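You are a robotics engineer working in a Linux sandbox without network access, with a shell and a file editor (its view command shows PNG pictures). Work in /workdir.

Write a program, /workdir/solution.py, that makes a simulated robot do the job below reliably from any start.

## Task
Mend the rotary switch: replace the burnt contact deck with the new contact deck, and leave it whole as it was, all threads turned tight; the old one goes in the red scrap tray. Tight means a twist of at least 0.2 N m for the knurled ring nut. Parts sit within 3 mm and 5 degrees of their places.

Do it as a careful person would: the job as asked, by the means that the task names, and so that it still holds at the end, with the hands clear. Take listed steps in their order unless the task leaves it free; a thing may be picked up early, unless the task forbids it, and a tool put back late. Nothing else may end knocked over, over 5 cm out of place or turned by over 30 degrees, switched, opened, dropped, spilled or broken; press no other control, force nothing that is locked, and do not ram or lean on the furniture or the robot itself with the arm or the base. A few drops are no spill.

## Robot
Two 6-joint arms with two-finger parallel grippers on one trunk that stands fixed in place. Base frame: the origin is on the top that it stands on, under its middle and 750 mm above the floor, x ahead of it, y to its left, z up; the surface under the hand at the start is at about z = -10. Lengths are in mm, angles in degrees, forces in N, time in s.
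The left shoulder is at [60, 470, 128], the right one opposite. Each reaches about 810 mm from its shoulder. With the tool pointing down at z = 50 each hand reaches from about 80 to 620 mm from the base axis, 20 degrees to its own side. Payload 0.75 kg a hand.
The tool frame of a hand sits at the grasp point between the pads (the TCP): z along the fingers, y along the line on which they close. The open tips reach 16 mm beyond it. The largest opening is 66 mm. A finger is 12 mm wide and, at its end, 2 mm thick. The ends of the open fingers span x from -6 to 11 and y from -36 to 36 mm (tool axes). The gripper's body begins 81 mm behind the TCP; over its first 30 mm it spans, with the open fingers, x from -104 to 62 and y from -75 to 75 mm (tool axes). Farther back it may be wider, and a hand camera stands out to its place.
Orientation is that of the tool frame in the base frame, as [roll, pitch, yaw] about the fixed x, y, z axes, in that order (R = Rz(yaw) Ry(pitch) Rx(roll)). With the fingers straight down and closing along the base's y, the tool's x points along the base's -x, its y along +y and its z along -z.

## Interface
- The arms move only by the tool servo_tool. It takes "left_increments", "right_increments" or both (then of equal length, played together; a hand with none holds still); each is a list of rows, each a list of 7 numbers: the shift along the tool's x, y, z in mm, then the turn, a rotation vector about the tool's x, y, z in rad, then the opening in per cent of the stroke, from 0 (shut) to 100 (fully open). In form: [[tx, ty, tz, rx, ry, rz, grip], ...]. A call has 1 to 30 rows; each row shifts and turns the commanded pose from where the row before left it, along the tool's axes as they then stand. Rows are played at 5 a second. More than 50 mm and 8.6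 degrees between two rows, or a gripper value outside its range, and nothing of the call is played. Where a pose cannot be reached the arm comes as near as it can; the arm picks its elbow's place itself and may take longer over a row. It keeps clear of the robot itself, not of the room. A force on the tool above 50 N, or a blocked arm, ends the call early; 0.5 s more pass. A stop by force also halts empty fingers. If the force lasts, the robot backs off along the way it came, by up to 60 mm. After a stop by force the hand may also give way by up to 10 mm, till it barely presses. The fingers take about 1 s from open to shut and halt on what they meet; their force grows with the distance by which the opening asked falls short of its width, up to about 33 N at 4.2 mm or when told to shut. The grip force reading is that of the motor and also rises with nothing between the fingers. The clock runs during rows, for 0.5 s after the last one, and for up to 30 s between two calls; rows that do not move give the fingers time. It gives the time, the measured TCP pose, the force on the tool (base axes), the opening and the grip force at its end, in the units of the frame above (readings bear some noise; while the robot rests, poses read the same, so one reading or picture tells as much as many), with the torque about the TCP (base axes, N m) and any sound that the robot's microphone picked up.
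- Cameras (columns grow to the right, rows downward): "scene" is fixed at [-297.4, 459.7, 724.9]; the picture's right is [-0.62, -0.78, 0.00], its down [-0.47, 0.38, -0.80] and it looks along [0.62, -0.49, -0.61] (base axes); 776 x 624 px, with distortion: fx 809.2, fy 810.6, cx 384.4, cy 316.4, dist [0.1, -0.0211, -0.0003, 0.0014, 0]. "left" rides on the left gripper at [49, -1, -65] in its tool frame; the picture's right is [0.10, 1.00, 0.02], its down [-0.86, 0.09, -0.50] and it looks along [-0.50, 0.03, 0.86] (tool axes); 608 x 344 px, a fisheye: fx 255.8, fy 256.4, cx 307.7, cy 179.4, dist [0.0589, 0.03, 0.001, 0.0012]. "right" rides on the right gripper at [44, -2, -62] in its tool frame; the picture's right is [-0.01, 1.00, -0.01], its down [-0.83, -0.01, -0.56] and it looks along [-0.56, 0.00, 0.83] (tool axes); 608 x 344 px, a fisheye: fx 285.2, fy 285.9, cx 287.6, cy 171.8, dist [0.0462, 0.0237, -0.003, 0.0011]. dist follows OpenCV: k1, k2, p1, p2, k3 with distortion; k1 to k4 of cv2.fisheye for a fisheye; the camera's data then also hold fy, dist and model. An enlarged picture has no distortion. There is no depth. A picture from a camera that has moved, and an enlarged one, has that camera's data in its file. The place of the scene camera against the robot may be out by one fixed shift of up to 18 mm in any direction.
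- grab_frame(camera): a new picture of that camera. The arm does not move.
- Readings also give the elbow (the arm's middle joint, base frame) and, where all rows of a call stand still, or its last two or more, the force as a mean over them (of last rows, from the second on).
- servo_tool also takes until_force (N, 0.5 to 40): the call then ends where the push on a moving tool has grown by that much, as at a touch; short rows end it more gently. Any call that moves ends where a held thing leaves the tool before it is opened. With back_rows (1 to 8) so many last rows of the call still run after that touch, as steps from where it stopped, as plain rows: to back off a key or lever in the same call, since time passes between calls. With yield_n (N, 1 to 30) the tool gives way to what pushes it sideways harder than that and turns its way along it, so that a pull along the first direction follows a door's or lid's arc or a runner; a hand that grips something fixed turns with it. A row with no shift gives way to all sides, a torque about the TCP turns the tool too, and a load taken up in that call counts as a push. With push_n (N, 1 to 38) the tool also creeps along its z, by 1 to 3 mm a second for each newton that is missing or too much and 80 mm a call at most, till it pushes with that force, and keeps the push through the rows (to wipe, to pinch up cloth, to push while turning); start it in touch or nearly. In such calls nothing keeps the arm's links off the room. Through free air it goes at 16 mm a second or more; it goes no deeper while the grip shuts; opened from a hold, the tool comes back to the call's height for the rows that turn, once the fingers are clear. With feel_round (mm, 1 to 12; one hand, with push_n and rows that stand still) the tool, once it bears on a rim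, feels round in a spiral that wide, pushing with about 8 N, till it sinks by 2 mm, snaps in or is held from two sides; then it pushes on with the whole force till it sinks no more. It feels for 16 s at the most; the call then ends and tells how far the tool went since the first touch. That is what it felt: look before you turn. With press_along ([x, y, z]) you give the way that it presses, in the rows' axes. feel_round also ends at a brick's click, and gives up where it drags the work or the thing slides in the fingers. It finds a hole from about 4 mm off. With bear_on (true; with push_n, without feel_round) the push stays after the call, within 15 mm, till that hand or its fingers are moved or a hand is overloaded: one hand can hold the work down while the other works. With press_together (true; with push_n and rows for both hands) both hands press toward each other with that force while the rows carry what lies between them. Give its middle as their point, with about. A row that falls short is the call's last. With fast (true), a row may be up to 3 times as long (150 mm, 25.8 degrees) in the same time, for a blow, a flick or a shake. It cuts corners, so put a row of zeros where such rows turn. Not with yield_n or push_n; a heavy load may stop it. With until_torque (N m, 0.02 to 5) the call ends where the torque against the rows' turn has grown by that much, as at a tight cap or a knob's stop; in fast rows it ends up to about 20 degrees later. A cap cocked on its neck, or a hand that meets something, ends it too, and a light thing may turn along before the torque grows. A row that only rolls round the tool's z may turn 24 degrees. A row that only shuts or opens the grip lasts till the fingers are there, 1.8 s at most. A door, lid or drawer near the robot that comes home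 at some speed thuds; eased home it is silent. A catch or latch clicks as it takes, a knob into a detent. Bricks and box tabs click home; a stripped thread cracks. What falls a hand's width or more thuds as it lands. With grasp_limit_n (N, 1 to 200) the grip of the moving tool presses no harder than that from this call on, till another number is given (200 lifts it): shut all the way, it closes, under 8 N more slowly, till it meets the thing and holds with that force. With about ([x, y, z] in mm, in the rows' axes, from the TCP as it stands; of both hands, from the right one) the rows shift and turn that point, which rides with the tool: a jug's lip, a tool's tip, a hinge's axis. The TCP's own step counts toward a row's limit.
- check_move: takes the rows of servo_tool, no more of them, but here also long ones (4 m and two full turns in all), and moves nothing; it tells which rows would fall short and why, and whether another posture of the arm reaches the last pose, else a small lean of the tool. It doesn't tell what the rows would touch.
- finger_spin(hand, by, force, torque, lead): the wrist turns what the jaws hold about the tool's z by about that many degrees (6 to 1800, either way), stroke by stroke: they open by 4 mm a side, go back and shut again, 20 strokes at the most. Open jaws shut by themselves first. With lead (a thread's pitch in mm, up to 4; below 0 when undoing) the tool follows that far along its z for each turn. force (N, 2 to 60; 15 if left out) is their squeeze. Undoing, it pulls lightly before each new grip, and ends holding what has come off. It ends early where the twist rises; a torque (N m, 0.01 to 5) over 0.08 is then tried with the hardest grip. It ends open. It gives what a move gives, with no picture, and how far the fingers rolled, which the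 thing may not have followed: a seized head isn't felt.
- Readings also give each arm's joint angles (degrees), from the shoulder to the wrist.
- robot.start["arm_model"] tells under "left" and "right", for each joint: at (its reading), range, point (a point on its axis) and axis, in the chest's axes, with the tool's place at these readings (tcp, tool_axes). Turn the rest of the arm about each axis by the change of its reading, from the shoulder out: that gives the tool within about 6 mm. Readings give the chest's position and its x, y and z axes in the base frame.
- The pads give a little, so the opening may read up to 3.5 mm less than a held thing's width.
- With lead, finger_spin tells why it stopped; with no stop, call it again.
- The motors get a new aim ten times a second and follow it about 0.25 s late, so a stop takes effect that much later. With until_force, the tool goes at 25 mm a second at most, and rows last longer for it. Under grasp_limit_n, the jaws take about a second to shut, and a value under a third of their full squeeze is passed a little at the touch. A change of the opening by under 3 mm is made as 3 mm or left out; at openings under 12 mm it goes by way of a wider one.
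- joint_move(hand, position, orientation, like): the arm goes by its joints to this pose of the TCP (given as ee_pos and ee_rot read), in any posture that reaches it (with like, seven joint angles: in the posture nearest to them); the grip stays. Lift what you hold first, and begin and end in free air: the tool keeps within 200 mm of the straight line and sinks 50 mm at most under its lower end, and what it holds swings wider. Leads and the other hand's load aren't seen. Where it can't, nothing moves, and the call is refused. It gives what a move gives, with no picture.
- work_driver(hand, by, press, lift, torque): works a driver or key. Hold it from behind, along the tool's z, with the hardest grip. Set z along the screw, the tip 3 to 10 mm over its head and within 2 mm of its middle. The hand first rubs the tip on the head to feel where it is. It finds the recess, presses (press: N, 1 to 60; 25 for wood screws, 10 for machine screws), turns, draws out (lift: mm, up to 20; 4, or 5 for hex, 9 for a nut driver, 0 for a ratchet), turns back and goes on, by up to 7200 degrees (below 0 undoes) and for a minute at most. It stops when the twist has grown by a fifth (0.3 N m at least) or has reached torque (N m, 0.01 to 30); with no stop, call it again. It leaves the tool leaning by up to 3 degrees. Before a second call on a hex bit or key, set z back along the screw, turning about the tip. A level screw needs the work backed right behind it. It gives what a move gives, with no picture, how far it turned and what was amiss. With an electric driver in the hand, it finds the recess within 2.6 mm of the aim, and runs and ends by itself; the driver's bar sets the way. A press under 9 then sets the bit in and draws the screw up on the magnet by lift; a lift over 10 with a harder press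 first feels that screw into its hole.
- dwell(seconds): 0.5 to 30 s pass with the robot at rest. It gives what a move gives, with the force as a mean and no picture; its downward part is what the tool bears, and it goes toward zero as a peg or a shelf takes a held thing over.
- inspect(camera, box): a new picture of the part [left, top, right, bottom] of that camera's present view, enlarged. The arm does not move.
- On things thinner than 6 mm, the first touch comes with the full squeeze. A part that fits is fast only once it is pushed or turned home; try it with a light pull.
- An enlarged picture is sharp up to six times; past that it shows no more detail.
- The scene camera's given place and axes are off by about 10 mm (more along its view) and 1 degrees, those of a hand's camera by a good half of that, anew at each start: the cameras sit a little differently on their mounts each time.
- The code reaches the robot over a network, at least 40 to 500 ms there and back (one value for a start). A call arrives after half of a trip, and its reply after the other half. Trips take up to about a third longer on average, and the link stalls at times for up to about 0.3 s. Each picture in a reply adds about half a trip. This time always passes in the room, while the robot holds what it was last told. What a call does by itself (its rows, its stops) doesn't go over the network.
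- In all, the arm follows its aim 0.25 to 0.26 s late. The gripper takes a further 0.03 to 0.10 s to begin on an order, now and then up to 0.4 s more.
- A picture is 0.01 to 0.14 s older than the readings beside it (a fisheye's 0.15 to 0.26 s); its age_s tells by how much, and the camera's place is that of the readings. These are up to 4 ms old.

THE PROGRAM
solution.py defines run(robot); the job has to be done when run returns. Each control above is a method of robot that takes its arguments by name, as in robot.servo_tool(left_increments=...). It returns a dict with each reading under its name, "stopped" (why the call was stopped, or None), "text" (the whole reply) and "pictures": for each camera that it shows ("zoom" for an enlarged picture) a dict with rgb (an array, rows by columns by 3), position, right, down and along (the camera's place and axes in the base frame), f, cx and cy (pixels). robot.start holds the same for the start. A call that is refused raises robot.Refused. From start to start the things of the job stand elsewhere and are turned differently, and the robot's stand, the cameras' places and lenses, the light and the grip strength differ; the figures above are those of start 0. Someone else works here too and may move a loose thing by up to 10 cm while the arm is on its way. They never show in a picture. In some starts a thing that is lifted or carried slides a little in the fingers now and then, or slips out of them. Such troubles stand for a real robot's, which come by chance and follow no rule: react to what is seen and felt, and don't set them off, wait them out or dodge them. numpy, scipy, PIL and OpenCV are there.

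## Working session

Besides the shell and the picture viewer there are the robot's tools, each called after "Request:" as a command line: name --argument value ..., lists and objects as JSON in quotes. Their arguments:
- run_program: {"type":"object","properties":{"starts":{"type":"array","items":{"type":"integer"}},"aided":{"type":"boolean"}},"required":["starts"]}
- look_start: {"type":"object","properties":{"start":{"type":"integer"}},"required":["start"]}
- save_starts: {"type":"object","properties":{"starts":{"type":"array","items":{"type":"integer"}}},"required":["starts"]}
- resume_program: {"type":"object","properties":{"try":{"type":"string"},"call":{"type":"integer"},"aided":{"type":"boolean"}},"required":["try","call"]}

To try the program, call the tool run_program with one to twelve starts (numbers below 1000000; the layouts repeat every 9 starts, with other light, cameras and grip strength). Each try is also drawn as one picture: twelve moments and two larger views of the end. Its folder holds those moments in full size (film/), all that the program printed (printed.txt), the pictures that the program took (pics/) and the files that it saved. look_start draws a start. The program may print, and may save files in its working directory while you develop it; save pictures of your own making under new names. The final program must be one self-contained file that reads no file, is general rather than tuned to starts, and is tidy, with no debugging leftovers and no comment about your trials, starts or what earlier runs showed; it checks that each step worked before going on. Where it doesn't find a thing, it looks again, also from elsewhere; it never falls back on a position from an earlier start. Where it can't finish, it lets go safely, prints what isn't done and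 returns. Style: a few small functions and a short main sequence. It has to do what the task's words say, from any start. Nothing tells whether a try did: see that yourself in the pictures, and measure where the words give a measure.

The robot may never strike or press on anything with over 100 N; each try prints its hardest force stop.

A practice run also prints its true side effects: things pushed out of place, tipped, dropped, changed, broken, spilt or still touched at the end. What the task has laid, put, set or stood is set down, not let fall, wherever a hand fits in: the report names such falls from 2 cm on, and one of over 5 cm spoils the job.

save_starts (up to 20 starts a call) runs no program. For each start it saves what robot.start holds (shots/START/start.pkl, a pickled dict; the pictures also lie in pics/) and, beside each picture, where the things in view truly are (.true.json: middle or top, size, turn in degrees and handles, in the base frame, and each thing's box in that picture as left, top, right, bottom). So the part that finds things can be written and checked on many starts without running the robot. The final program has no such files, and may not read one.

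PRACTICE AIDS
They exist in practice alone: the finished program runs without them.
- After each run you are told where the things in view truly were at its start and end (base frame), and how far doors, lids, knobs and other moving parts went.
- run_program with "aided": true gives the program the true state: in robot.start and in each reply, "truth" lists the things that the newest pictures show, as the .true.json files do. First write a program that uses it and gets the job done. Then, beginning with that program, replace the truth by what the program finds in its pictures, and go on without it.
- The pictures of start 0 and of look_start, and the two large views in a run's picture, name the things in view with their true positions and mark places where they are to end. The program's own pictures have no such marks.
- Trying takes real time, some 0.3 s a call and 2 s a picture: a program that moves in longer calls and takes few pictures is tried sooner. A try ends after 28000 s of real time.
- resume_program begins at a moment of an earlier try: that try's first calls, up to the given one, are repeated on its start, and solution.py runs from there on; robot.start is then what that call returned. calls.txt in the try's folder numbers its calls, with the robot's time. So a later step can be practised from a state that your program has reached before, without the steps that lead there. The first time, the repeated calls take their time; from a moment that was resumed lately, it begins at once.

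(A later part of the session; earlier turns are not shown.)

```bash
cd /workdir; ls -R runs | head -60; cat runs/002_start3/calls.txt
```

```text
runs:
002_start3

runs/002_start3:
calls.txt
film
film.png
pics
printed.txt
solution.py

runs/002_start3/film:
00_0s.png
01_0s.png
02_0s.png
03_0s.png
04_0s.png
05_0s.png
06_1s.png
07_1s.png
08_1s.png
09_1s.png
10_1s.png
11_1s.png

runs/002_start3/pics:
000_left.json
000_left.png
000_right.json
000_right.png
000_scene.json
000_scene.png
001_zoom.json
001_zoom.png
002_zoom.json
002_zoom.png
003_zoom.json
003_zoom.png
004_zoom.json
004_zoom.png
005_zoom.json
005_zoom.png
006_left.json
006_left.png
007_zoom.json
007_zoom.png
008_zoom.json
008_zoom.png
1 0.1 s inspect
2 0.3 s inspect
3 0.5 s inspect
4 0.7 s inspect
5 0.8 s inspect
6 1.0 s grab_frame
7 1.2 s inspect
8 1.4 s inspect
```

View /workdir/runs/002_start3/pics/001_zoom.png

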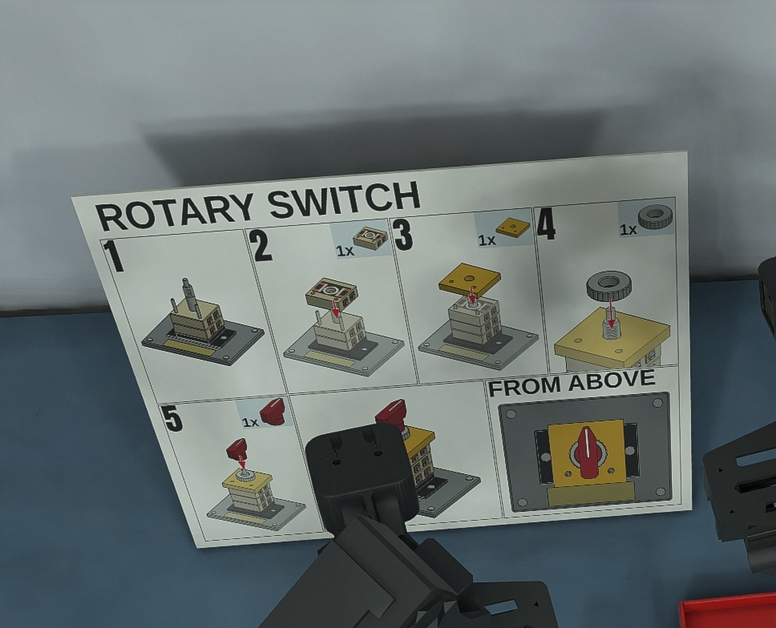

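```bash
cd /workdir; mkdir -p tools; cat > tools/mont.py <<'EOF'
import sys
from PIL import Image, ImageDraw
# mont.py out cols maxw files...
out, cols, w = sys.argv[1], int(sys.argv[2]), int(sys.argv[3])
fs = sys.argv[4:]
ims = []
for f in fs:
    im = Image.open(f).convert('RGB')
    im = im.resize((w, int(im.height * w / im.width)), Image.LANCZOS) if im.width != w else im
    ImageDraw.Draw(im).text((3, 3), '/'.join(f.split('/')[-3::2]), fill=(255, 0, 255))
    ims.append(im)
rows = [ims[i:i + cols] for i in range(0, len(ims), cols)]
H = sum(max(i.height for i in r) for r in rows)
W = Image.new('RGB', (w * cols, H))
y = 0
for r in rows:
    for k, im in enumerate(r):
        W.paste(im, (k * w, y))
    y += max(i.height for i in r)
W.save(out)
EOF
python3 tools/mont.py /tmp/a.png 2 776 runs/002_start3/pics/00{2,3,4,7}_zoom.png
```

```text
(no output)
```

View /tmp/a.png

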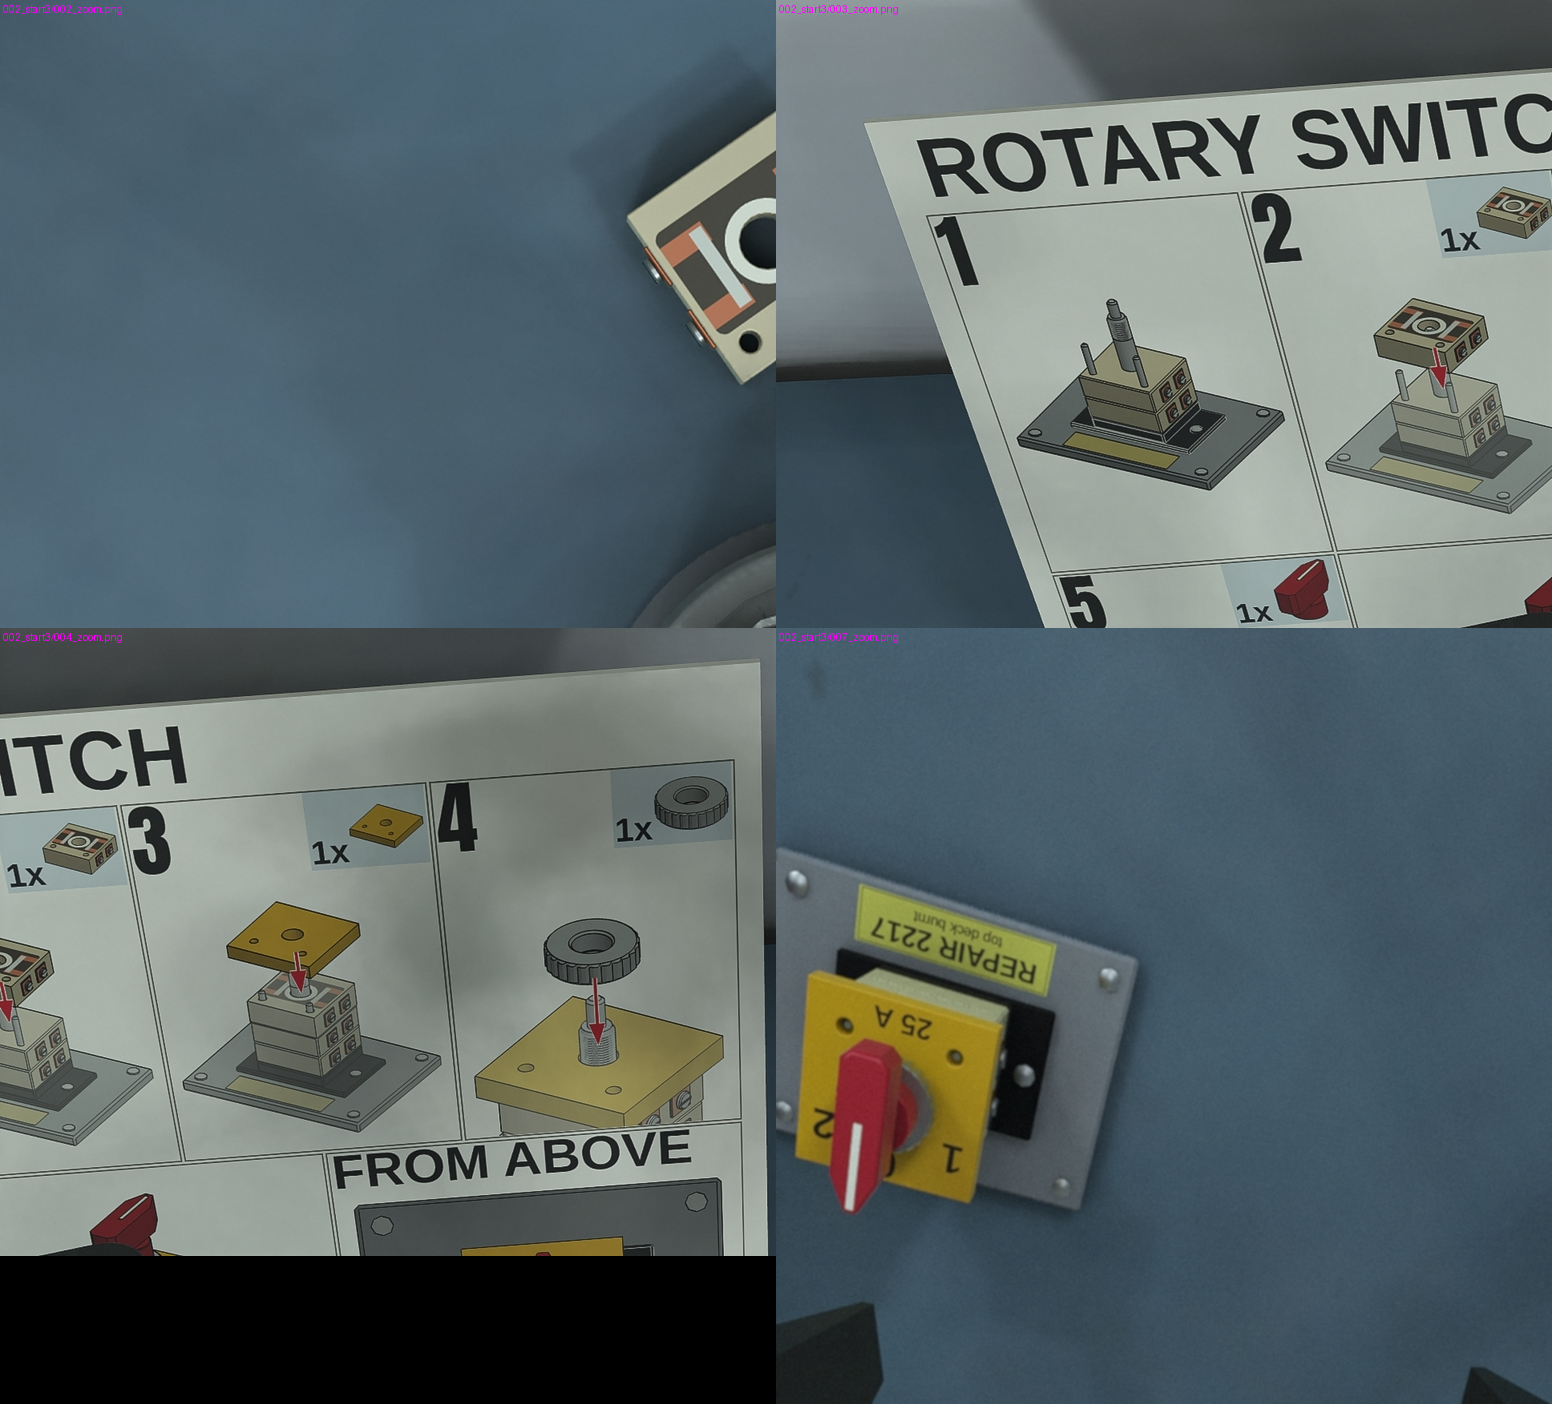

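```bash
cd /workdir; python3 -c "
import pickle, numpy as np
from scipy.spatial.transform import Rotation as Ro
np.set_printoptions(precision=2,suppress=True,linewidth=200)
for i in range(18):
    s=pickle.load(open(f'shots/{i}/start.pkl','rb'))
    print(i, s['chest position'], s['arm_model']['left']['point'][1], s['arm_model']['right']['point'][1], s['left_ee_pos'], s['left_ee_rot'], s['right_ee_pos'], s['right_ee_rot'])
    for a in ('left','right'):
        p=s['pictures'][a]; R=Ro.from_euler('xyz',s[a+'_ee_rot'],degrees=True).as_matrix()
        print('     ',a,R.T@(p['position']-s[a+'_ee_pos']), R.T@p['along'], R.T@p['right'], p['f'],p['rgb'].shape,p['model'])
"
python3 tools/mont.py /tmp/a.png 3 608 shots/{1,2,3,4,5,6,7,8,9}/pics/000_left.png
```

```text
0 [-0.1, -0.0, 128.0] [60.0, 470.0, 0.0] [60.0, -470.0, 0.0] [324.2, 143.2, 252.1] [179.3, -0.5, 179.9] [333.5, -119.6, 252.1] [-179.5, -0.5, -180.0]
      left [ 48.37  -1.28 -65.8 ] [-0.5   0.03  0.86] [0.1  1.   0.02] 255.8 (344, 608, 3) fisheye
      right [ 45.25  -1.45 -62.9 ] [-0.56  0.    0.83] [-0.01  1.   -0.01] 285.2 (344, 608, 3) fisheye
1 [-0.0, -0.0, 128.0] [60.0, 470.0, 0.0] [60.0, -470.0, 0.0] [315.3, 162.5, 252.7] [179.4, -0.4, -180.0] [315.1, -162.3, 252.8] [-179.4, -0.4, -180.0]
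      left [ 52.44   0.56 -62.83] [-0.6   0.04  0.8 ] [0.08 1.   0.02] 267.2 (344, 608, 3) fisheye
      right [ 52.48   8.48 -68.93] [-0.52  0.    0.86] [0.01 1.   0.  ] 280.0 (344, 608, 3) fisheye
2 [0.0, 0.1, 128.0] [60.0, 470.0, 0.0] [60.0, -470.0, 0.0] [300.3, 470.3, 326.2] [179.9, -0.3, -180.0] [302.5, -289.6, 346.9] [-179.6, -0.4, -179.9]
      left [ 45.05  -7.68 -66.68] [-0.59  0.1   0.8 ] [ 0.04  0.99 -0.09] 271.2 (344, 608, 3) fisheye
      right [ 51.57  -2.28 -67.33] [-0.58 -0.04  0.81] [-0.05  1.    0.02] 275.6 (344, 608, 3) fisheye
3 [0.0, -0.1, 127.9] [60.0, 470.0, 0.0] [60.0, -470.0, 0.0] [272.6, 99.2, 281.6] [179.3, -0.4, 179.9] [324.7, -141.8, 256.6] [-179.5, -0.5, -180.0]
      left [ 55.67  -0.27 -67.62] [-0.54 -0.03  0.84] [0.08 0.99 0.09] 283.1 (344, 608, 3) fisheye
      right [ 48.44   2.96 -62.21] [-0.6  -0.04  0.8 ] [-0.02  1.    0.04] 283.5 (344, 608, 3) fisheye
4 [-0.1, 0.1, 128.0] [60.0, 470.0, 0.0] [60.0, -470.0, 0.0] [316.3, 160.4, 260.5] [179.4, -0.5, 180.0] [334.4, -118.7, 259.6] [-179.4, -0.4, 179.9]
      left [ 53.1   -8.78 -68.63] [-0.64  0.02  0.77] [ 0.02  1.   -0.01] 276.4 (344, 608, 3) fisheye
      right [ 50.68   8.12 -66.24] [-0.54 -0.01  0.84] [-0.07  1.   -0.03] 277.7 (344, 608, 3) fisheye
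5 [0.1, -0.2, 128.0] [60.0, 470.0, 0.0] [60.0, -470.0, 0.0] [335.2, 116.9, 256.9] [179.4, -0.4, -180.0] [324.6, -142.9, 281.5] [-179.3, -0.5, 179.9]
      left [ 49.56   3.38 -65.12] [-0.64  0.04  0.77] [0.06 1.   0.  ] 278.7 (344, 608, 3) fisheye
      right [ 51.48  -1.4  -66.54] [-0.63 -0.1   0.77] [-0.09  0.99  0.06] 280.8 (344, 608, 3) fisheye
6 [-0.1, 0.0, 127.9] [60.0, 470.0, 0.0] [60.0, -470.0, 0.0] [288.8, 29.0, 253.7] [179.2, -0.4, 179.9] [372.4, -322.6, 255.4] [-179.6, -0.6, 179.8]
      left [ 49.87   0.25 -67.16] [-0.63  0.11  0.77] [ 0.12  0.99 -0.04] 302.0 (344, 608, 3) fisheye
      right [ 49.58  -2.72 -64.97] [-0.63 -0.08  0.78] [-0.09  1.    0.02] 262.2 (344, 608, 3) fisheye
7 [-0.1, 0.1, 128.0] [60.0, 470.0, 0.0] [60.0, -470.0, 0.0] [338.4, 107.1, 256.3] [179.3, -0.5, 180.0] [336.8, -248.8, 257.9] [-179.5, -0.4, -180.0]
      left [ 49.3    2.34 -68.35] [-0.5   0.07  0.86] [ 0.14  0.99 -0.  ] 281.2 (344, 608, 3) fisheye
      right [ 56.88   3.1  -68.73] [-0.61 -0.08  0.79] [-0.14  0.99 -0.01] 273.6 (344, 608, 3) fisheye
8 [0.1, 0.1, 128.1] [60.0, 470.0, 0.0] [60.0, -470.0, 0.0] [322.7, 147.4, 252.7] [179.5, -0.4, -179.9] [324.6, -142.8, 251.8] [-179.4, -0.4, 180.0]
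      left [ 46.16   1.06 -66.27] [-0.55 -0.02  0.83] [0.06 1.   0.07] 267.7 (344, 608, 3) fisheye
      right [ 47.24   6.35 -62.54] [-0.54 -0.03  0.84] [-0.08  1.   -0.01] 287.4 (344, 608, 3) fisheye
9 [0.0, 0.3, 127.9] [60.0, 470.0, 0.0] [60.0, -470.0, 0.0] [320.2, 152.6, 252.3] [179.4, -0.5, -180.0] [331.0, -126.5, 252.2] [-179.4, -0.5, -180.0]
      left [ 51.48  -0.   -66.76] [-0.63 -0.03  0.78] [-0.01  1.    0.03] 276.9 (344, 608, 3) fisheye
      right [ 52.37  -1.69 -65.53] [-0.62  0.02  0.79] [ 0.02  1.   -0.02] 291.4 (344, 608, 3) fisheye
10 [0.1, -0.0, 127.9] [60.0, 470.0, 0.0] [60.0, -470.0, 0.0] [322.5, 148.5, 252.4] [179.4, -0.5, 180.0] [317.1, -158.4, 252.2] [-179.4, -0.5, 180.0]
      left [ 47.38  -3.11 -66.03] [-0.6   0.03  0.8 ] [0.11 0.99 0.05] 282.0 (344, 608, 3) fisheye
      right [ 46.45   2.54 -62.73] [-0.52 -0.06  0.85] [-0.03  1.    0.05] 278.0 (344, 608, 3) fisheye
11 [0.1, 0.0, 128.0] [60.0, 470.0, 0.0] [60.0, -470.0, 0.0] [395.9, 470.8, 249.1] [179.9, -0.6, 180.0] [349.1, -328.0, 252.9] [-179.7, -0.4, -180.0]
      left [ 51.58  -6.59 -64.78] [-0.61  0.01  0.8 ] [0.04 1.   0.02] 285.9 (344, 608, 3) fisheye
      right [ 52.75   3.17 -63.85] [-0.57 -0.09  0.82] [-0.06  1.    0.07] 301.3 (344, 608, 3) fisheye
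12 [0.0, 0.1, 128.0] [60.0, 470.0, 0.0] [60.0, -470.0, 0.0] [271.2, 102.8, 280.2] [179.3, -0.4, 179.9] [306.7, -176.8, 257.5] [-179.6, -0.4, 180.0]
      left [ 50.35  -0.1  -64.16] [-0.63  0.1   0.77] [0.17 0.99 0.01] 275.1 (344, 608, 3) fisheye
      right [ 48.34   7.46 -63.02] [-0.56 -0.09  0.83] [-0.01  0.99  0.11] 283.7 (344, 608, 3) fisheye
13 [-0.0, 0.0, 128.1] [60.0, 470.0, 0.0] [60.0, -470.0, 0.0] [316.0, 161.1, 260.3] [179.4, -0.5, 179.9] [343.5, -89.8, 258.8] [-179.4, -0.4, 180.0]
      left [ 55.39  -2.78 -68.45] [-0.58  0.06  0.81] [ 0.06  1.   -0.03] 285.3 (344, 608, 3) fisheye
      right [ 55.58  -1.12 -68.51] [-0.61 -0.    0.79] [0.03 1.   0.02] 296.0 (344, 608, 3) fisheye
14 [-0.0, -0.1, 128.1] [60.0, 470.0, 0.0] [60.0, -470.0, 0.0] [320.3, 152.7, 257.3] [179.4, -0.4, 179.9] [319.6, -154.5, 256.7] [-179.3, -0.4, 179.9]
      left [ 48.77  -0.19 -66.77] [-0.57  0.04  0.82] [0.12 0.99 0.03] 296.2 (344, 608, 3) fisheye
      right [ 48.46   9.35 -62.98] [-0.61 -0.08  0.79] [-0.12  0.99  0.01] 272.2 (344, 608, 3) fisheye
15 [0.0, -0.0, 128.2] [60.0, 470.0, 0.0] [60.0, -470.0, 0.0] [283.9, 60.6, 281.2] [179.2, -0.4, 180.0] [342.0, -240.7, 255.5] [-179.5, -0.4, -180.0]
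      left [ 44.76  -1.97 -66.42] [-0.6   0.03  0.8 ] [0.13 0.99 0.06] 279.1 (344, 608, 3) fisheye
      right [ 55.37   1.41 -67.13] [-0.51  0.01  0.86] [-0.05  1.   -0.05] 260.8 (344, 608, 3) fisheye
16 [0.1, 0.2, 128.1] [60.0, 470.0, 0.0] [60.0, -470.0, 0.0] [346.5, 76.2, 255.8] [179.2, -0.5, 180.0] [345.3, -236.8, 257.5] [-179.5, -0.4, -179.9]
      left [ 53.17  -0.39 -65.35] [-0.52  0.07  0.85] [-0.    1.   -0.08] 273.8 (344, 608, 3) fisheye
      right [ 52.24   8.52 -65.11] [-0.5  -0.05  0.86] [-0.01  1.    0.05] 277.7 (344, 608, 3) fisheye
17 [0.1, -0.0, 128.2] [60.0, 470.0, 0.0] [60.0, -470.0, 0.0] [316.0, 160.8, 280.2] [179.5, -0.4, 180.0] [326.7, -137.4, 251.5] [-179.4, -0.5, 180.0]
      left [ 49.16  -4.53 -65.8 ] [-0.6   0.06  0.8 ] [ 0.08  1.   -0.02] 286.5 (344, 608, 3) fisheye
      right [ 52.89   6.19 -67.51] [-0.53 -0.02  0.85] [0.01 1.   0.03] 284.6 (344, 608, 3) fisheye
```

View /tmp/a.png

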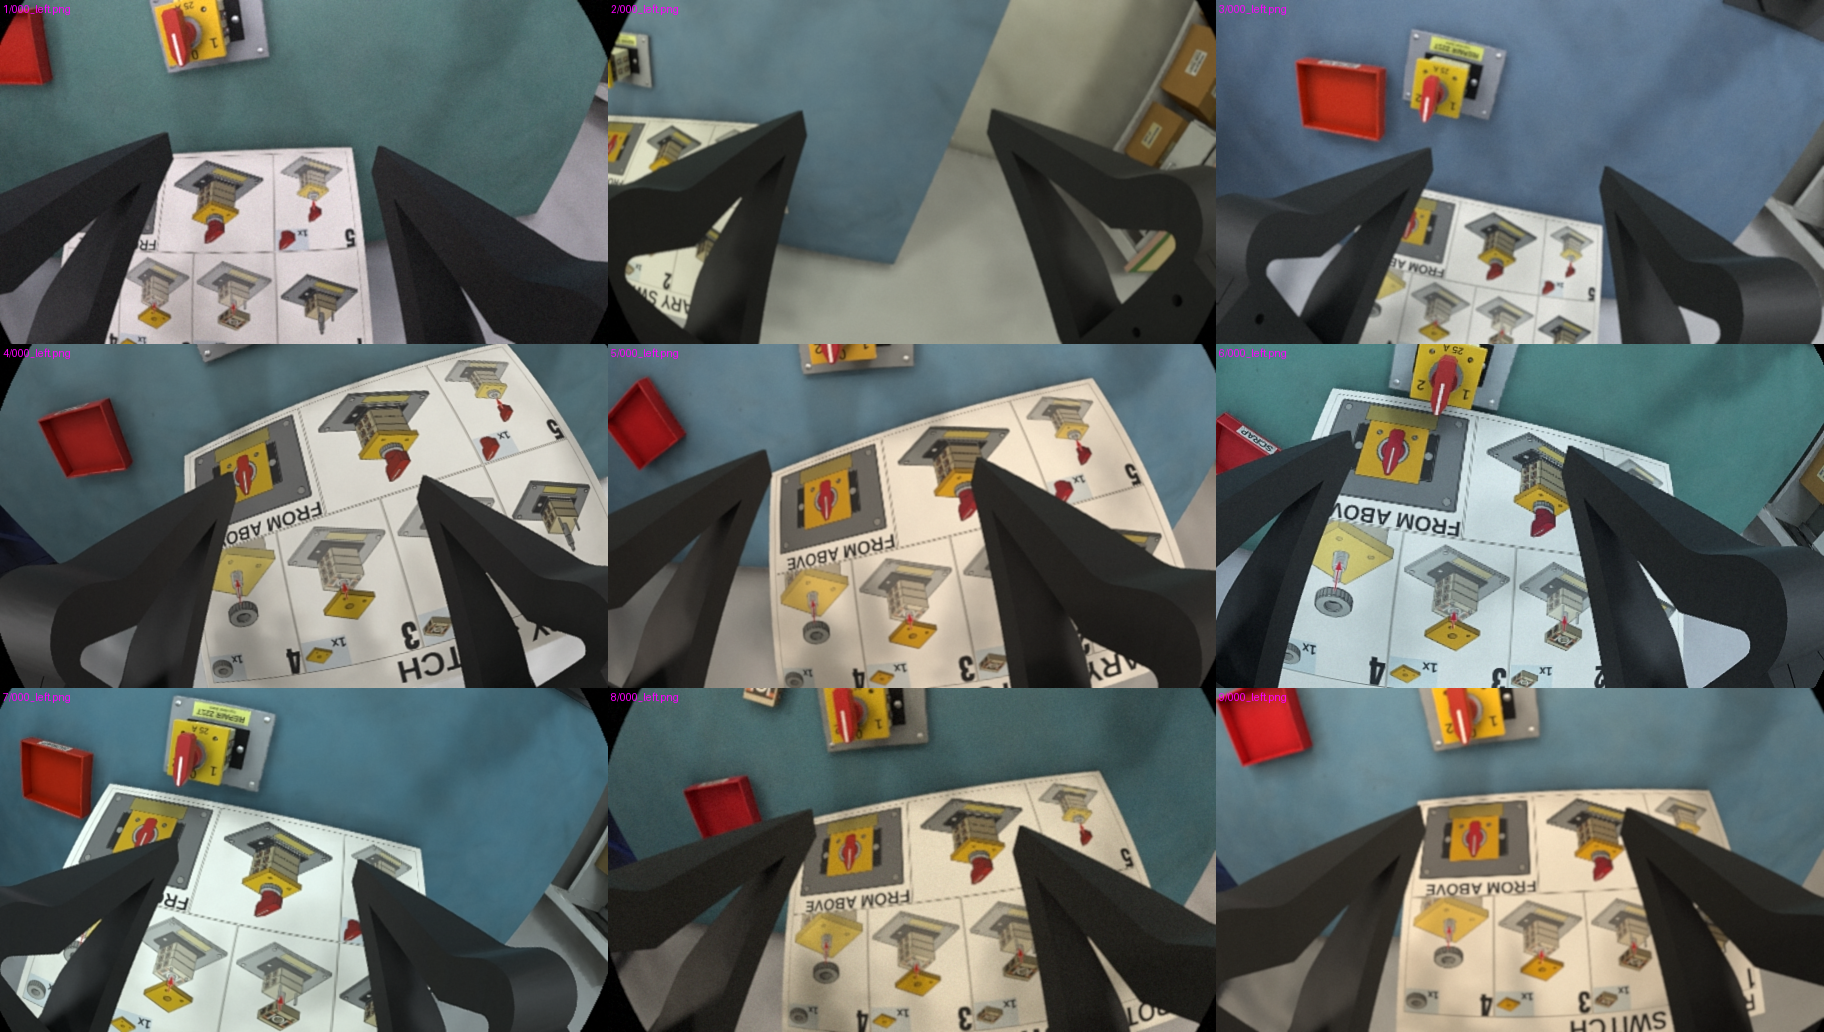

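```bash
cd /workdir; cat > solution.py <<'EOF'
import numpy as np, os, sys
from scipy.spatial.transform import Rotation as Ro
np.set_printoptions(precision=2, suppress=True, linewidth=200)
def run(robot):
    print(os.getcwd(), os.listdir('.'), os.path.exists('/workdir/tools'), sys.version)
    def call(rows, **k):
        r = robot.servo_tool(left_increments=rows, **k)
        print(rows[0], len(rows), '| t', r['time'], r['left_ee_pos'], r['left_ee_rot'], 'F', r['left_force'], r['left_wrist_torque'], r['left_grip_width'], r['left_grip_force'], r['stopped'], list(r.get('pictures', {})))
        return r
    r = call([[0,0,0,0,0,0,100]]); print(r['text'])
    call([[0,0,0,0,0,0,100]])
    call([[10,-10,15,0,0,0,100]]*5)
    call([[0,0,0,0,0,0,100]]*3)
    call([[0,0,0,0,0,0,100]]*3)
    for ax in range(3):
        for sg in (1,-1):
            for k in range(6):
                row=[0,0,0,0,0,0,100]; row[ax]=sg*1.0
                call([row])
    for ax in range(3,6):
        for sg in (1,-1):
            for k in range(3):
                row=[0,0,0,0,0,0,100]; row[ax]=sg*0.0175
                call([row])
    for g in (50,20,0,50,100):
        call([[0,0,0,0,0,0,g]])
EOF
```

```text
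(no output)
```

Request:
run_program --starts '[1]'

```text
start 1: the program ran to its end; ended at 62 s after 64 calls; force stops 0; side effects: none; picture: runs/003_start1/film.png
truly, at the start (base frame, mm): new contact deck middle [185.0, -53.0, 2.0], turned -48.0 degrees; scale plate middle [296.0, 90.0, 61.0], turned -84.0 degrees; knurled ring nut middle [296.0, 90.0, 72.0], turned -5.0 degrees; pointer knob middle [297.0, 90.0, 90.0], turned -84.0 degrees; burnt contact deck middle [296.0, 90.0, 50.0], turned -84.0 degrees; red scrap tray top [277.0, -198.0, -2.0], turned -100.0 degrees; red scrap tray middle [277.0, -198.0, 6.0], turned -100.0 degrees; switch leaflet middle [552.0, 61.0, 122.0], turned -89.0 degrees
truly, at the end (base frame, mm): new contact deck middle [185.0, -53.0, 2.0], turned -48.0 degrees; scale plate middle [296.0, 90.0, 61.0], turned -84.0 degrees; knurled ring nut middle [296.0, 90.0, 72.0], turned -5.0 degrees; pointer knob middle [297.0, 90.0, 90.0], turned -84.0 degrees; burnt contact deck middle [296.0, 90.0, 50.0], turned -84.0 degrees; red scrap tray top [277.0, -198.0, -2.0], turned -100.0 degrees; red scrap tray middle [277.0, -198.0, 6.0], turned -100.0 degrees; switch leaflet middle [552.0, 61.0, 122.0], turned -89.0 degrees
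1 0.1 None []
[0, 0, 0, -0.0175, 0, 0, 100] 1 | t 44.5 [265.0, 114.7, 179.7] [179.8, -0.4, 179.9] F [-6.6, 12.6, -6.8] [-0.34, -0.11, -0.03] 66.1 0.0 None []
[0, 0, 0, 0, 0.0175, 0, 100] 1 | t 45.5 [263.3, 114.9, 179.2] [179.5, -1.0, 179.9] F [-8.0, 11.9, -6.6] [-0.31, -0.31, 0.05] 66.1 0.0 None []
[0, 0, 0, 0, 0.0175, 0, 100] 1 | t 46.4 [263.3, 114.8, 179.7] [179.5, -1.9, 179.9] F [-6.6, 10.7, -5.7] [-0.3, -0.27, 0.06] 66.1 0.1 None []
[0, 0, 0, 0, 0.0175, 0, 100] 1 | t 47.3 [263.8, 114.4, 179.0] [179.5, -2.9, 180.0] F [-8.6, 12.0, -7.0] [-0.24, -0.26, 0.06] 66.1 0.0 None []
[0, 0, 0, 0, -0.0175, 0, 100] 1 | t 48.2 [264.8, 113.9, 178.9] [179.6, -2.6, 179.9] F [-0.7, 2.2, 0.1] [0.31, 0.3, -0.02] 66.1 0.1 None []
[0, 0, 0, 0, -0.0175, 0, 100] 1 | t 49.1 [265.0, 113.0, 178.8] [179.4, -1.6, 179.9] F [4.2, -4.8, 4.8] [0.29, 0.31, -0.04] 66.1 0.1 None []
[0, 0, 0, 0, -0.0175, 0, 100] 1 | t 50.0 [266.0, 112.5, 175.2] [179.2, -0.6, 179.9] F [6.8, -9.0, 5.1] [0.3, 0.29, -0.08] 66.1 0.1 None []
[0, 0, 0, 0, 0, 0.0175, 100] 1 | t 50.9 [266.1, 112.6, 175.0] [179.2, -0.6, 179.1] F [4.1, -7.2, 3.8] [0.28, 0.12, 0.01] 66.1 0.1 None []
[0, 0, 0, 0, 0, 0.0175, 100] 1 | t 51.9 [266.1, 112.6, 175.0] [179.2, -0.6, 178.3] F [3.8, -7.6, 3.0] [0.25, 0.09, 0.03] 66.1 0.1 None []
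[0, 0, 0, 0, 0, 0.0175, 100] 1 | t 52.8 [266.1, 112.6, 175.0] [179.2, -0.6, 177.5] F [3.8, -6.9, 2.4] [0.24, 0.1, 0.08] 66.1 0.0 None []
[0, 0, 0, 0, 0, -0.0175, 100] 1 | t 53.7 [265.9, 112.8, 174.8] [179.1, -0.6, 177.9] F [6.4, -10.0, 5.4] [0.33, 0.18, -0.06] 66.1 0.1 None []
[0, 0, 0, 0, 0, -0.0175, 100] 1 | t 54.6 [265.9, 112.8, 174.7] [179.1, -0.6, 178.8] F [3.7, -4.9, 1.6] [0.2, 0.11, 0.0] 66.1 0.1 None []
[0, 0, 0, 0, 0, -0.0175, 100] 1 | t 55.5 [265.9, 112.8, 174.7] [179.1, -0.6, 179.7] F [3.4, -6.0, 2.6] [0.22, 0.11, -0.04] 66.1 0.2 None []
[0, 0, 0, 0, 0, 0, 50] 1 | t 57.0 [265.9, 112.8, 174.7] [179.1, -0.6, -179.9] F [3.7, -5.1, 3.2] [0.21, 0.12, -0.08] 33.1 0.0 None []
[0, 0, 0, 0, 0, 0, 20] 1 | t 58.1 [265.9, 112.8, 174.7] [179.1, -0.6, -179.9] F [4.5, -5.3, 1.6] [0.24, 0.06, -0.02] 13.0 0.1 None []
[0, 0, 0, 0, 0, 0, 0] 1 | t 59.2 [265.9, 112.8, 174.7] [179.1, -0.6, -179.9] F [3.9, -5.9, 2.5] [0.23, 0.07, -0.02] 0.0 26.2 None []
[0, 0, 0, 0, 0, 0, 50] 1 | t 60.6 [265.9, 112.8, 174.7] [179.1, -0.6, -179.9] F [3.7, -5.8, 2.6] [0.2, 0.09, -0.05] 33.1 0.0 None []
[0, 0, 0, 0, 0, 0, 100] 1 | t 61.9 [265.9, 112.8, 174.7] [179.1, -0.6, -179.9] F [4.0, -5.5, 2.7] [0.23, 0.1, -0.05] 66.1 0.2 None []
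```

```bash
cd /workdir; cat runs/003_start1/printed.txt; ls runs/003_start1/pics | wc -l
```

```text
/workdir/runs/003_start1 ['.link', 'solution.py', 'printed.txt', 'pics'] True 3.13.15 (main, Aug  5 2026, 12:25:43) [GCC 15.3.0]
[0, 0, 0, 0, 0, 0, 100] 1 | t 0.8 [315.4, 162.4, 252.7] [179.4, -0.4, -180.0] F [-0.1, 0.2, -0.7] [-0.19, -0.02, -0.04] 66.1 0.1 None []
time: 0.8
left_ee_pos: [315.4, 162.4, 252.7]
left_ee_rot: [179.4, -0.4, -180.0]
left_force: [-0.1, 0.2, -0.7]
left_mean force: [0.3, 0.33, -0.27]
left_wrist_torque: [-0.19, -0.02, -0.04]
left_grip_width: 66.1
left_grip_force: 0.1
left_joint angles: [50.3, 8.7, 0.0, 74.2, 0.0, 97.8, 50.2]
left_elbow: [127.0, 390.1, 416.0]
right_ee_pos: [315.1, -162.3, 252.8]
right_ee_rot: [-179.4, -0.4, -180.0]
right_force: [0.7, 0.1, -0.7]
right_mean force: [0.58, 0.09, -0.37]
right_wrist_torque: [0.12, -0.1, -0.01]
right_grip_width: 66.1
right_grip_force: 0.0
right_joint angles: [50.4, 8.8, 0.0, 74.1, -0.1, 97.8, 50.3]
right_elbow: [126.9, -389.1, 415.2]
left joints allow a turn about the tool's z of: [220.0, -120.0]
chest position: [-0.0, -0.0, 128.0]
chest axes: [[1.0, 0.0, 0.0], [0.0, 1.0, 0.0], [0.0, 0.0, 1.0]]
[0, 0, 0, 0, 0, 0, 100] 1 | t 1.7 [315.4, 162.4, 252.7] [179.4, -0.4, -180.0] F [1.3, 0.4, -0.9] [-0.16, -0.01, -0.04] 66.1 0.1 None []
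[10, -10, 15, 0, 0, 0, 100] 5 | t 3.5 [265.4, 114.9, 186.2] [179.8, 0.0, 179.9] F [1.6, -2.6, 6.0] [0.32, 0.31, -0.03] 66.1 0.1 None []
[0, 0, 0, 0, 0, 0, 100] 3 | t 4.8 [265.3, 114.5, 185.4] [179.9, 0.0, 179.9] F [1.0, -2.6, 7.2] [0.31, 0.32, 0.01] 66.1 0.1 None []
[0, 0, 0, 0, 0, 0, 100] 3 | t 6.1 [265.3, 114.5, 185.4] [179.9, 0.0, 179.9] F [2.5, -1.0, 5.9] [0.29, 0.3, 0.0] 66.1 0.2 None []
[1.0, 0, 0, 0, 0, 0, 100] 1 | t 7.0 [265.1, 114.5, 184.7] [179.9, 0.0, 179.9] F [1.5, -2.4, 6.1] [0.29, 0.32, -0.03] 66.1 0.1 None []
[1.0, 0, 0, 0, 0, 0, 100] 1 | t 7.9 [263.7, 114.3, 183.2] [179.7, -0.1, -180.0] F [3.5, -2.6, 6.0] [0.26, 0.27, -0.03] 66.1 0.1 None []
[1.0, 0, 0, 0, 0, 0, 100] 1 | t 8.8 [262.6, 113.8, 183.1] [179.7, -0.1, -180.0] F [1.8, -0.6, 5.5] [0.29, 0.26, -0.06] 66.1 0.0 None []
[1.0, 0, 0, 0, 0, 0, 100] 1 | t 9.7 [261.3, 113.6, 182.2] [179.6, -0.1, 180.0] F [3.3, -3.2, 6.6] [0.28, 0.3, 0.0] 66.1 0.1 None []
[1.0, 0, 0, 0, 0, 0, 100] 1 | t 10.7 [261.3, 113.6, 182.2] [179.6, -0.1, 180.0] F [2.8, -3.9, 6.6] [0.29, 0.31, -0.02] 66.1 0.1 None []
[1.0, 0, 0, 0, 0, 0, 100] 1 | t 11.6 [259.8, 113.2, 181.7] [179.5, -0.2, 180.0] F [4.1, -3.8, 5.4] [0.33, 0.26, -0.04] 66.1 0.1 None []
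[-1.0, 0, 0, 0, 0, 0, 100] 1 | t 12.5 [259.8, 113.1, 181.7] [179.6, -0.1, 180.0] F [0.8, -1.8, 5.0] [0.3, 0.3, -0.03] 66.1 0.1 None []
[-1.0, 0, 0, 0, 0, 0, 100] 1 | t 13.4 [259.9, 113.1, 181.6] [179.6, -0.1, 180.0] F [-2.9, 4.1, 0.9] [0.15, 0.22, 0.01] 66.1 0.2 None []
[-1.0, 0, 0, 0, 0, 0, 100] 1 | t 14.3 [259.9, 113.1, 181.6] [179.6, -0.1, 180.0] F [-3.9, 4.9, -0.4] [0.0, 0.16, 0.03] 66.1 0.0 None []
[-1.0, 0, 0, 0, 0, 0, 100] 1 | t 15.2 [260.7, 113.4, 181.0] [179.5, -0.2, 180.0] F [-5.6, 7.7, -2.7] [-0.07, 0.09, 0.07] 66.1 0.1 None []
[-1.0, 0, 0, 0, 0, 0, 100] 1 | t 16.1 [261.6, 114.2, 181.1] [179.5, -0.2, 180.0] F [-5.3, 7.0, -1.3] [0.05, 0.12, 0.08] 66.1 0.0 None []
[-1.0, 0, 0, 0, 0, 0, 100] 1 | t 17.1 [261.8, 114.3, 180.6] [179.5, -0.2, 180.0] F [-6.1, 8.8, -2.1] [0.01, 0.12, 0.08] 66.1 0.0 None []
[0, 1.0, 0, 0, 0, 0, 100] 1 | t 18.0 [262.7, 114.6, 180.5] [179.5, -0.2, 180.0] F [-4.7, 5.1, -0.7] [0.17, 0.2, 0.04] 66.1 0.0 None []
[0, 1.0, 0, 0, 0, 0, 100] 1 | t 18.9 [263.4, 115.1, 180.7] [179.5, -0.2, 180.0] F [-1.8, 0.3, 4.0] [0.23, 0.26, 0.06] 66.1 0.1 None []
[0, 1.0, 0, 0, 0, 0, 100] 1 | t 19.8 [263.9, 115.3, 180.7] [179.5, -0.2, 180.0] F [1.4, -5.1, 5.8] [0.34, 0.3, 0.05] 66.1 0.0 None []
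[0, 1.0, 0, 0, 0, 0, 100] 1 | t 20.7 [263.8, 115.8, 179.4] [179.3, -0.3, -180.0] F [2.0, -6.3, 6.0] [0.29, 0.28, 0.06] 66.1 0.0 None []
[0, 1.0, 0, 0, 0, 0, 100] 1 | t 21.6 [263.8, 116.5, 179.0] [179.2, -0.3, 180.0] F [4.1, -7.5, 6.0] [0.23, 0.27, 0.07] 66.1 0.1 None []
[0, 1.0, 0, 0, 0, 0, 100] 1 | t 22.6 [264.1, 118.1, 176.7] [179.0, -0.5, -180.0] F [4.0, -9.0, 4.8] [0.3, 0.28, 0.06] 66.1 0.0 None []
[0, -1.0, 0, 0, 0, 0, 100] 1 | t 23.5 [264.1, 118.1, 176.6] [179.0, -0.5, -180.0] F [1.7, -2.7, 1.7] [0.14, 0.18, 0.05] 66.1 0.0 None []
[0, -1.0, 0, 0, 0, 0, 100] 1 | t 24.4 [264.1, 118.1, 176.6] [179.0, -0.5, -180.0] F [0.6, -2.5, 1.3] [0.12, 0.16, 0.02] 66.1 0.1 None []
[0, -1.0, 0, 0, 0, 0, 100] 1 | t 25.3 [264.1, 118.1, 176.6] [179.0, -0.5, -180.0] F [-2.9, 6.0, -3.8] [0.0, 0.11, 0.02] 66.1 0.0 None []
[0, -1.0, 0, 0, 0, 0, 100] 1 | t 26.2 [264.2, 118.0, 176.7] [179.0, -0.4, -180.0] F [-5.0, 10.3, -5.2] [-0.08, 0.02, 0.01] 66.1 0.1 None []
[0, -1.0, 0, 0, 0, 0, 100] 1 | t 27.1 [265.1, 116.5, 178.8] [179.4, -0.2, 180.0] F [-6.5, 12.5, -5.1] [-0.28, -0.02, 0.03] 66.1 0.1 None []
[0, -1.0, 0, 0, 0, 0, 100] 1 | t 28.0 [264.9, 114.9, 179.5] [179.5, -0.2, 179.9] F [-6.5, 13.6, -6.3] [-0.39, -0.05, -0.01] 66.1 0.1 None []
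[0, 0, 1.0, 0, 0, 0, 100] 1 | t 28.9 [264.6, 114.6, 179.2] [179.5, -0.2, 179.9] F [-5.0, 8.8, -2.8] [-0.06, 0.1, -0.01] 66.1 0.0 None []
[0, 0, 1.0, 0, 0, 0, 100] 1 | t 29.9 [264.6, 114.5, 179.2] [179.5, -0.2, 179.9] F [-0.1, 2.3, 2.4] [0.19, 0.24, -0.02] 66.1 0.0 None []
[0, 0, 1.0, 0, 0, 0, 100] 1 | t 30.8 [264.9, 114.0, 179.1] [179.6, -0.1, 179.9] F [2.0, -0.5, 3.9] [0.28, 0.34, -0.04] 66.1 0.0 None []
[0, 0, 1.0, 0, 0, 0, 100] 1 | t 31.7 [265.1, 113.6, 179.1] [179.7, -0.1, 179.9] F [2.8, -1.6, 5.3] [0.29, 0.31, -0.01] 66.1 0.1 None []
[0, 0, 1.0, 0, 0, 0, 100] 1 | t 32.6 [265.3, 113.3, 178.0] [179.8, 0.0, 179.9] F [2.0, -3.4, 5.5] [0.31, 0.31, 0.01] 66.1 0.0 None []
[0, 0, 1.0, 0, 0, 0, 100] 1 | t 33.5 [265.4, 113.0, 177.3] [179.9, 0.0, 179.9] F [0.3, -3.0, 6.4] [0.32, 0.29, 0.05] 66.1 0.2 None []
[0, 0, -1.0, 0, 0, 0, 100] 1 | t 34.4 [265.2, 113.3, 176.8] [179.8, 0.0, 179.9] F [0.3, -0.5, 4.0] [-0.07, 0.06, -0.01] 66.1 0.1 None []
[0, 0, -1.0, 0, 0, 0, 100] 1 | t 35.4 [265.3, 113.3, 176.8] [179.8, 0.0, 179.9] F [-1.8, 1.8, 0.7] [-0.33, -0.06, -0.02] 66.1 0.1 None []
[0, 0, -1.0, 0, 0, 0, 100] 1 | t 36.3 [264.9, 113.5, 177.0] [179.7, -0.1, 179.9] F [-2.8, 4.8, -1.4] [-0.4, -0.14, 0.04] 66.1 0.1 None []
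[0, 0, -1.0, 0, 0, 0, 100] 1 | t 37.2 [264.7, 114.0, 177.0] [179.5, -0.2, 179.9] F [-2.1, 4.4, -1.9] [-0.37, -0.12, 0.0] 66.1 0.1 None []
[0, 0, -1.0, 0, 0, 0, 100] 1 | t 38.1 [264.4, 114.6, 176.8] [179.4, -0.3, 179.9] F [-5.4, 9.1, -5.1] [-0.42, -0.1, -0.03] 66.1 0.0 None []
[0, 0, -1.0, 0, 0, 0, 100] 1 | t 39.0 [264.4, 114.9, 177.6] [179.3, -0.3, 179.9] F [-6.9, 12.0, -6.6] [-0.45, -0.09, -0.02] 66.1 0.0 None []
[0, 0, 0, 0.0175, 0, 0, 100] 1 | t 40.0 [264.3, 112.5, 177.5] [-180.0, -0.3, -180.0] F [3.3, -9.5, 5.5] [0.4, 0.12, -0.01] 66.1 0.0 None []
[0, 0, 0, 0.0175, 0, 0, 100] 1 | t 40.9 [265.2, 112.0, 173.3] [-179.5, -0.4, -180.0] F [6.6, -11.9, 4.5] [0.41, 0.15, 0.02] 66.1 0.0 None []
[0, 0, 0, 0.0175, 0, 0, 100] 1 | t 41.8 [264.8, 112.1, 170.5] [-178.7, -0.6, -180.0] F [6.9, -14.3, 4.2] [0.41, 0.1, 0.02] 66.1 0.0 None []
[0, 0, 0, -0.0175, 0, 0, 100] 1 | t 42.7 [264.6, 114.3, 170.9] [-179.3, -0.6, 179.9] F [-1.4, 4.9, -7.4] [-0.4, -0.11, -0.04] 66.1 0.2 None []
[0, 0, 0, -0.0175, 0, 0, 100] 1 | t 43.6 [264.5, 114.5, 176.0] [-179.6, -0.6, 179.9] F [-6.1, 9.7, -6.8] [-0.37, -0.12, -0.02] 66.1 0.1 None []
[0, 0, 0, -0.0175, 0, 0, 100] 1 | t 44.5 [265.0, 114.7, 179.7] [179.8, -0.4, 179.9] F [-6.6, 12.6, -6.8] [-0.34, -0.11, -0.03] 66.1 0.0 None []
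[0, 0, 0, 0, 0.0175, 0, 100] 1 | t 45.5 [263.3, 114.9, 179.2] [179.5, -1.0, 179.9] F [-8.0, 11.9, -6.6] [-0.31, -0.31, 0.05] 66.1 0.0 None []
[0, 0, 0, 0, 0.0175, 0, 100] 1 | t 46.4 [263.3, 114.8, 179.7] [179.5, -1.9, 179.9] F [-6.6, 10.7, -5.7] [-0.3, -0.27, 0.06] 66.1 0.1 None []
[0, 0, 0, 0, 0.0175, 0, 100] 1 | t 47.3 [263.8, 114.4, 179.0] [179.5, -2.9, 180.0] F [-8.6, 12.0, -7.0] [-0.24, -0.26, 0.06] 66.1 0.0 None []
[0, 0, 0, 0, -0.0175, 0, 100] 1 | t 48.2 [264.8, 113.9, 178.9] [179.6, -2.6, 179.9] F [-0.7, 2.2, 0.1] [0.31, 0.3, -0.02] 66.1 0.1 None []
[0, 0, 0, 0, -0.0175, 0, 100] 1 | t 49.1 [265.0, 113.0, 178.8] [179.4, -1.6, 179.9] F [4.2, -4.8, 4.8] [0.29, 0.31, -0.04] 66.1 0.1 None []
[0, 0, 0, 0, -0.0175, 0, 100] 1 | t 50.0 [266.0, 112.5, 175.2] [179.2, -0.6, 179.9] F [6.8, -9.0, 5.1] [0.3, 0.29, -0.08] 66.1 0.1 None []
[0, 0, 0, 0, 0, 0.0175, 100] 1 | t 50.9 [266.1, 112.6, 175.0] [179.2, -0.6, 179.1] F [4.1, -7.2, 3.8] [0.28, 0.12, 0.01] 66.1 0.1 None []
[0, 0, 0, 0, 0, 0.0175, 100] 1 | t 51.9 [266.1, 112.6, 175.0] [179.2, -0.6, 178.3] F [3.8, -7.6, 3.0] [0.25, 0.09, 0.03] 66.1 0.1 None []
[0, 0, 0, 0, 0, 0.0175, 100] 1 | t 52.8 [266.1, 112.6, 175.0] [179.2, -0.6, 177.5] F [3.8, -6.9, 2.4] [0.24, 0.1, 0.08] 66.1 0.0 None []
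[0, 0, 0, 0, 0, -0.0175, 100] 1 | t 53.7 [265.9, 112.8, 174.8] [179.1, -0.6, 177.9] F [6.4, -10.0, 5.4] [0.33, 0.18, -0.06] 66.1 0.1 None []
[0, 0, 0, 0, 0, -0.0175, 100] 1 | t 54.6 [265.9, 112.8, 174.7] [179.1, -0.6, 178.8] F [3.7, -4.9, 1.6] [0.2, 0.11, 0.0] 66.1 0.1 None []
[0, 0, 0, 0, 0, -0.0175, 100] 1 | t 55.5 [265.9, 112.8, 174.7] [179.1, -0.6, 179.7] F [3.4, -6.0, 2.6] [0.22, 0.11, -0.04] 66.1 0.2 None []
[0, 0, 0, 0, 0, 0, 50] 1 | t 57.0 [265.9, 112.8, 174.7] [179.1, -0.6, -179.9] F [3.7, -5.1, 3.2] [0.21, 0.12, -0.08] 33.1 0.0 None []
[0, 0, 0, 0, 0, 0, 20] 1 | t 58.1 [265.9, 112.8, 174.7] [179.1, -0.6, -179.9] F [4.5, -5.3, 1.6] [0.24, 0.06, -0.02] 13.0 0.1 None []
[0, 0, 0, 0, 0, 0, 0] 1 | t 59.2 [265.9, 112.8, 174.7] [179.1, -0.6, -179.9] F [3.9, -5.9, 2.5] [0.23, 0.07, -0.02] 0.0 26.2 None []
[0, 0, 0, 0, 0, 0, 50] 1 | t 60.6 [265.9, 112.8, 174.7] [179.1, -0.6, -179.9] F [3.7, -5.8, 2.6] [0.2, 0.09, -0.05] 33.1 0.0 None []
[0, 0, 0, 0, 0, 0, 100] 1 | t 61.9 [265.9, 112.8, 174.7] [179.1, -0.6, -179.9] F [4.0, -5.5, 2.7] [0.23, 0.1, -0.05] 66.1 0.2 None []
6
```

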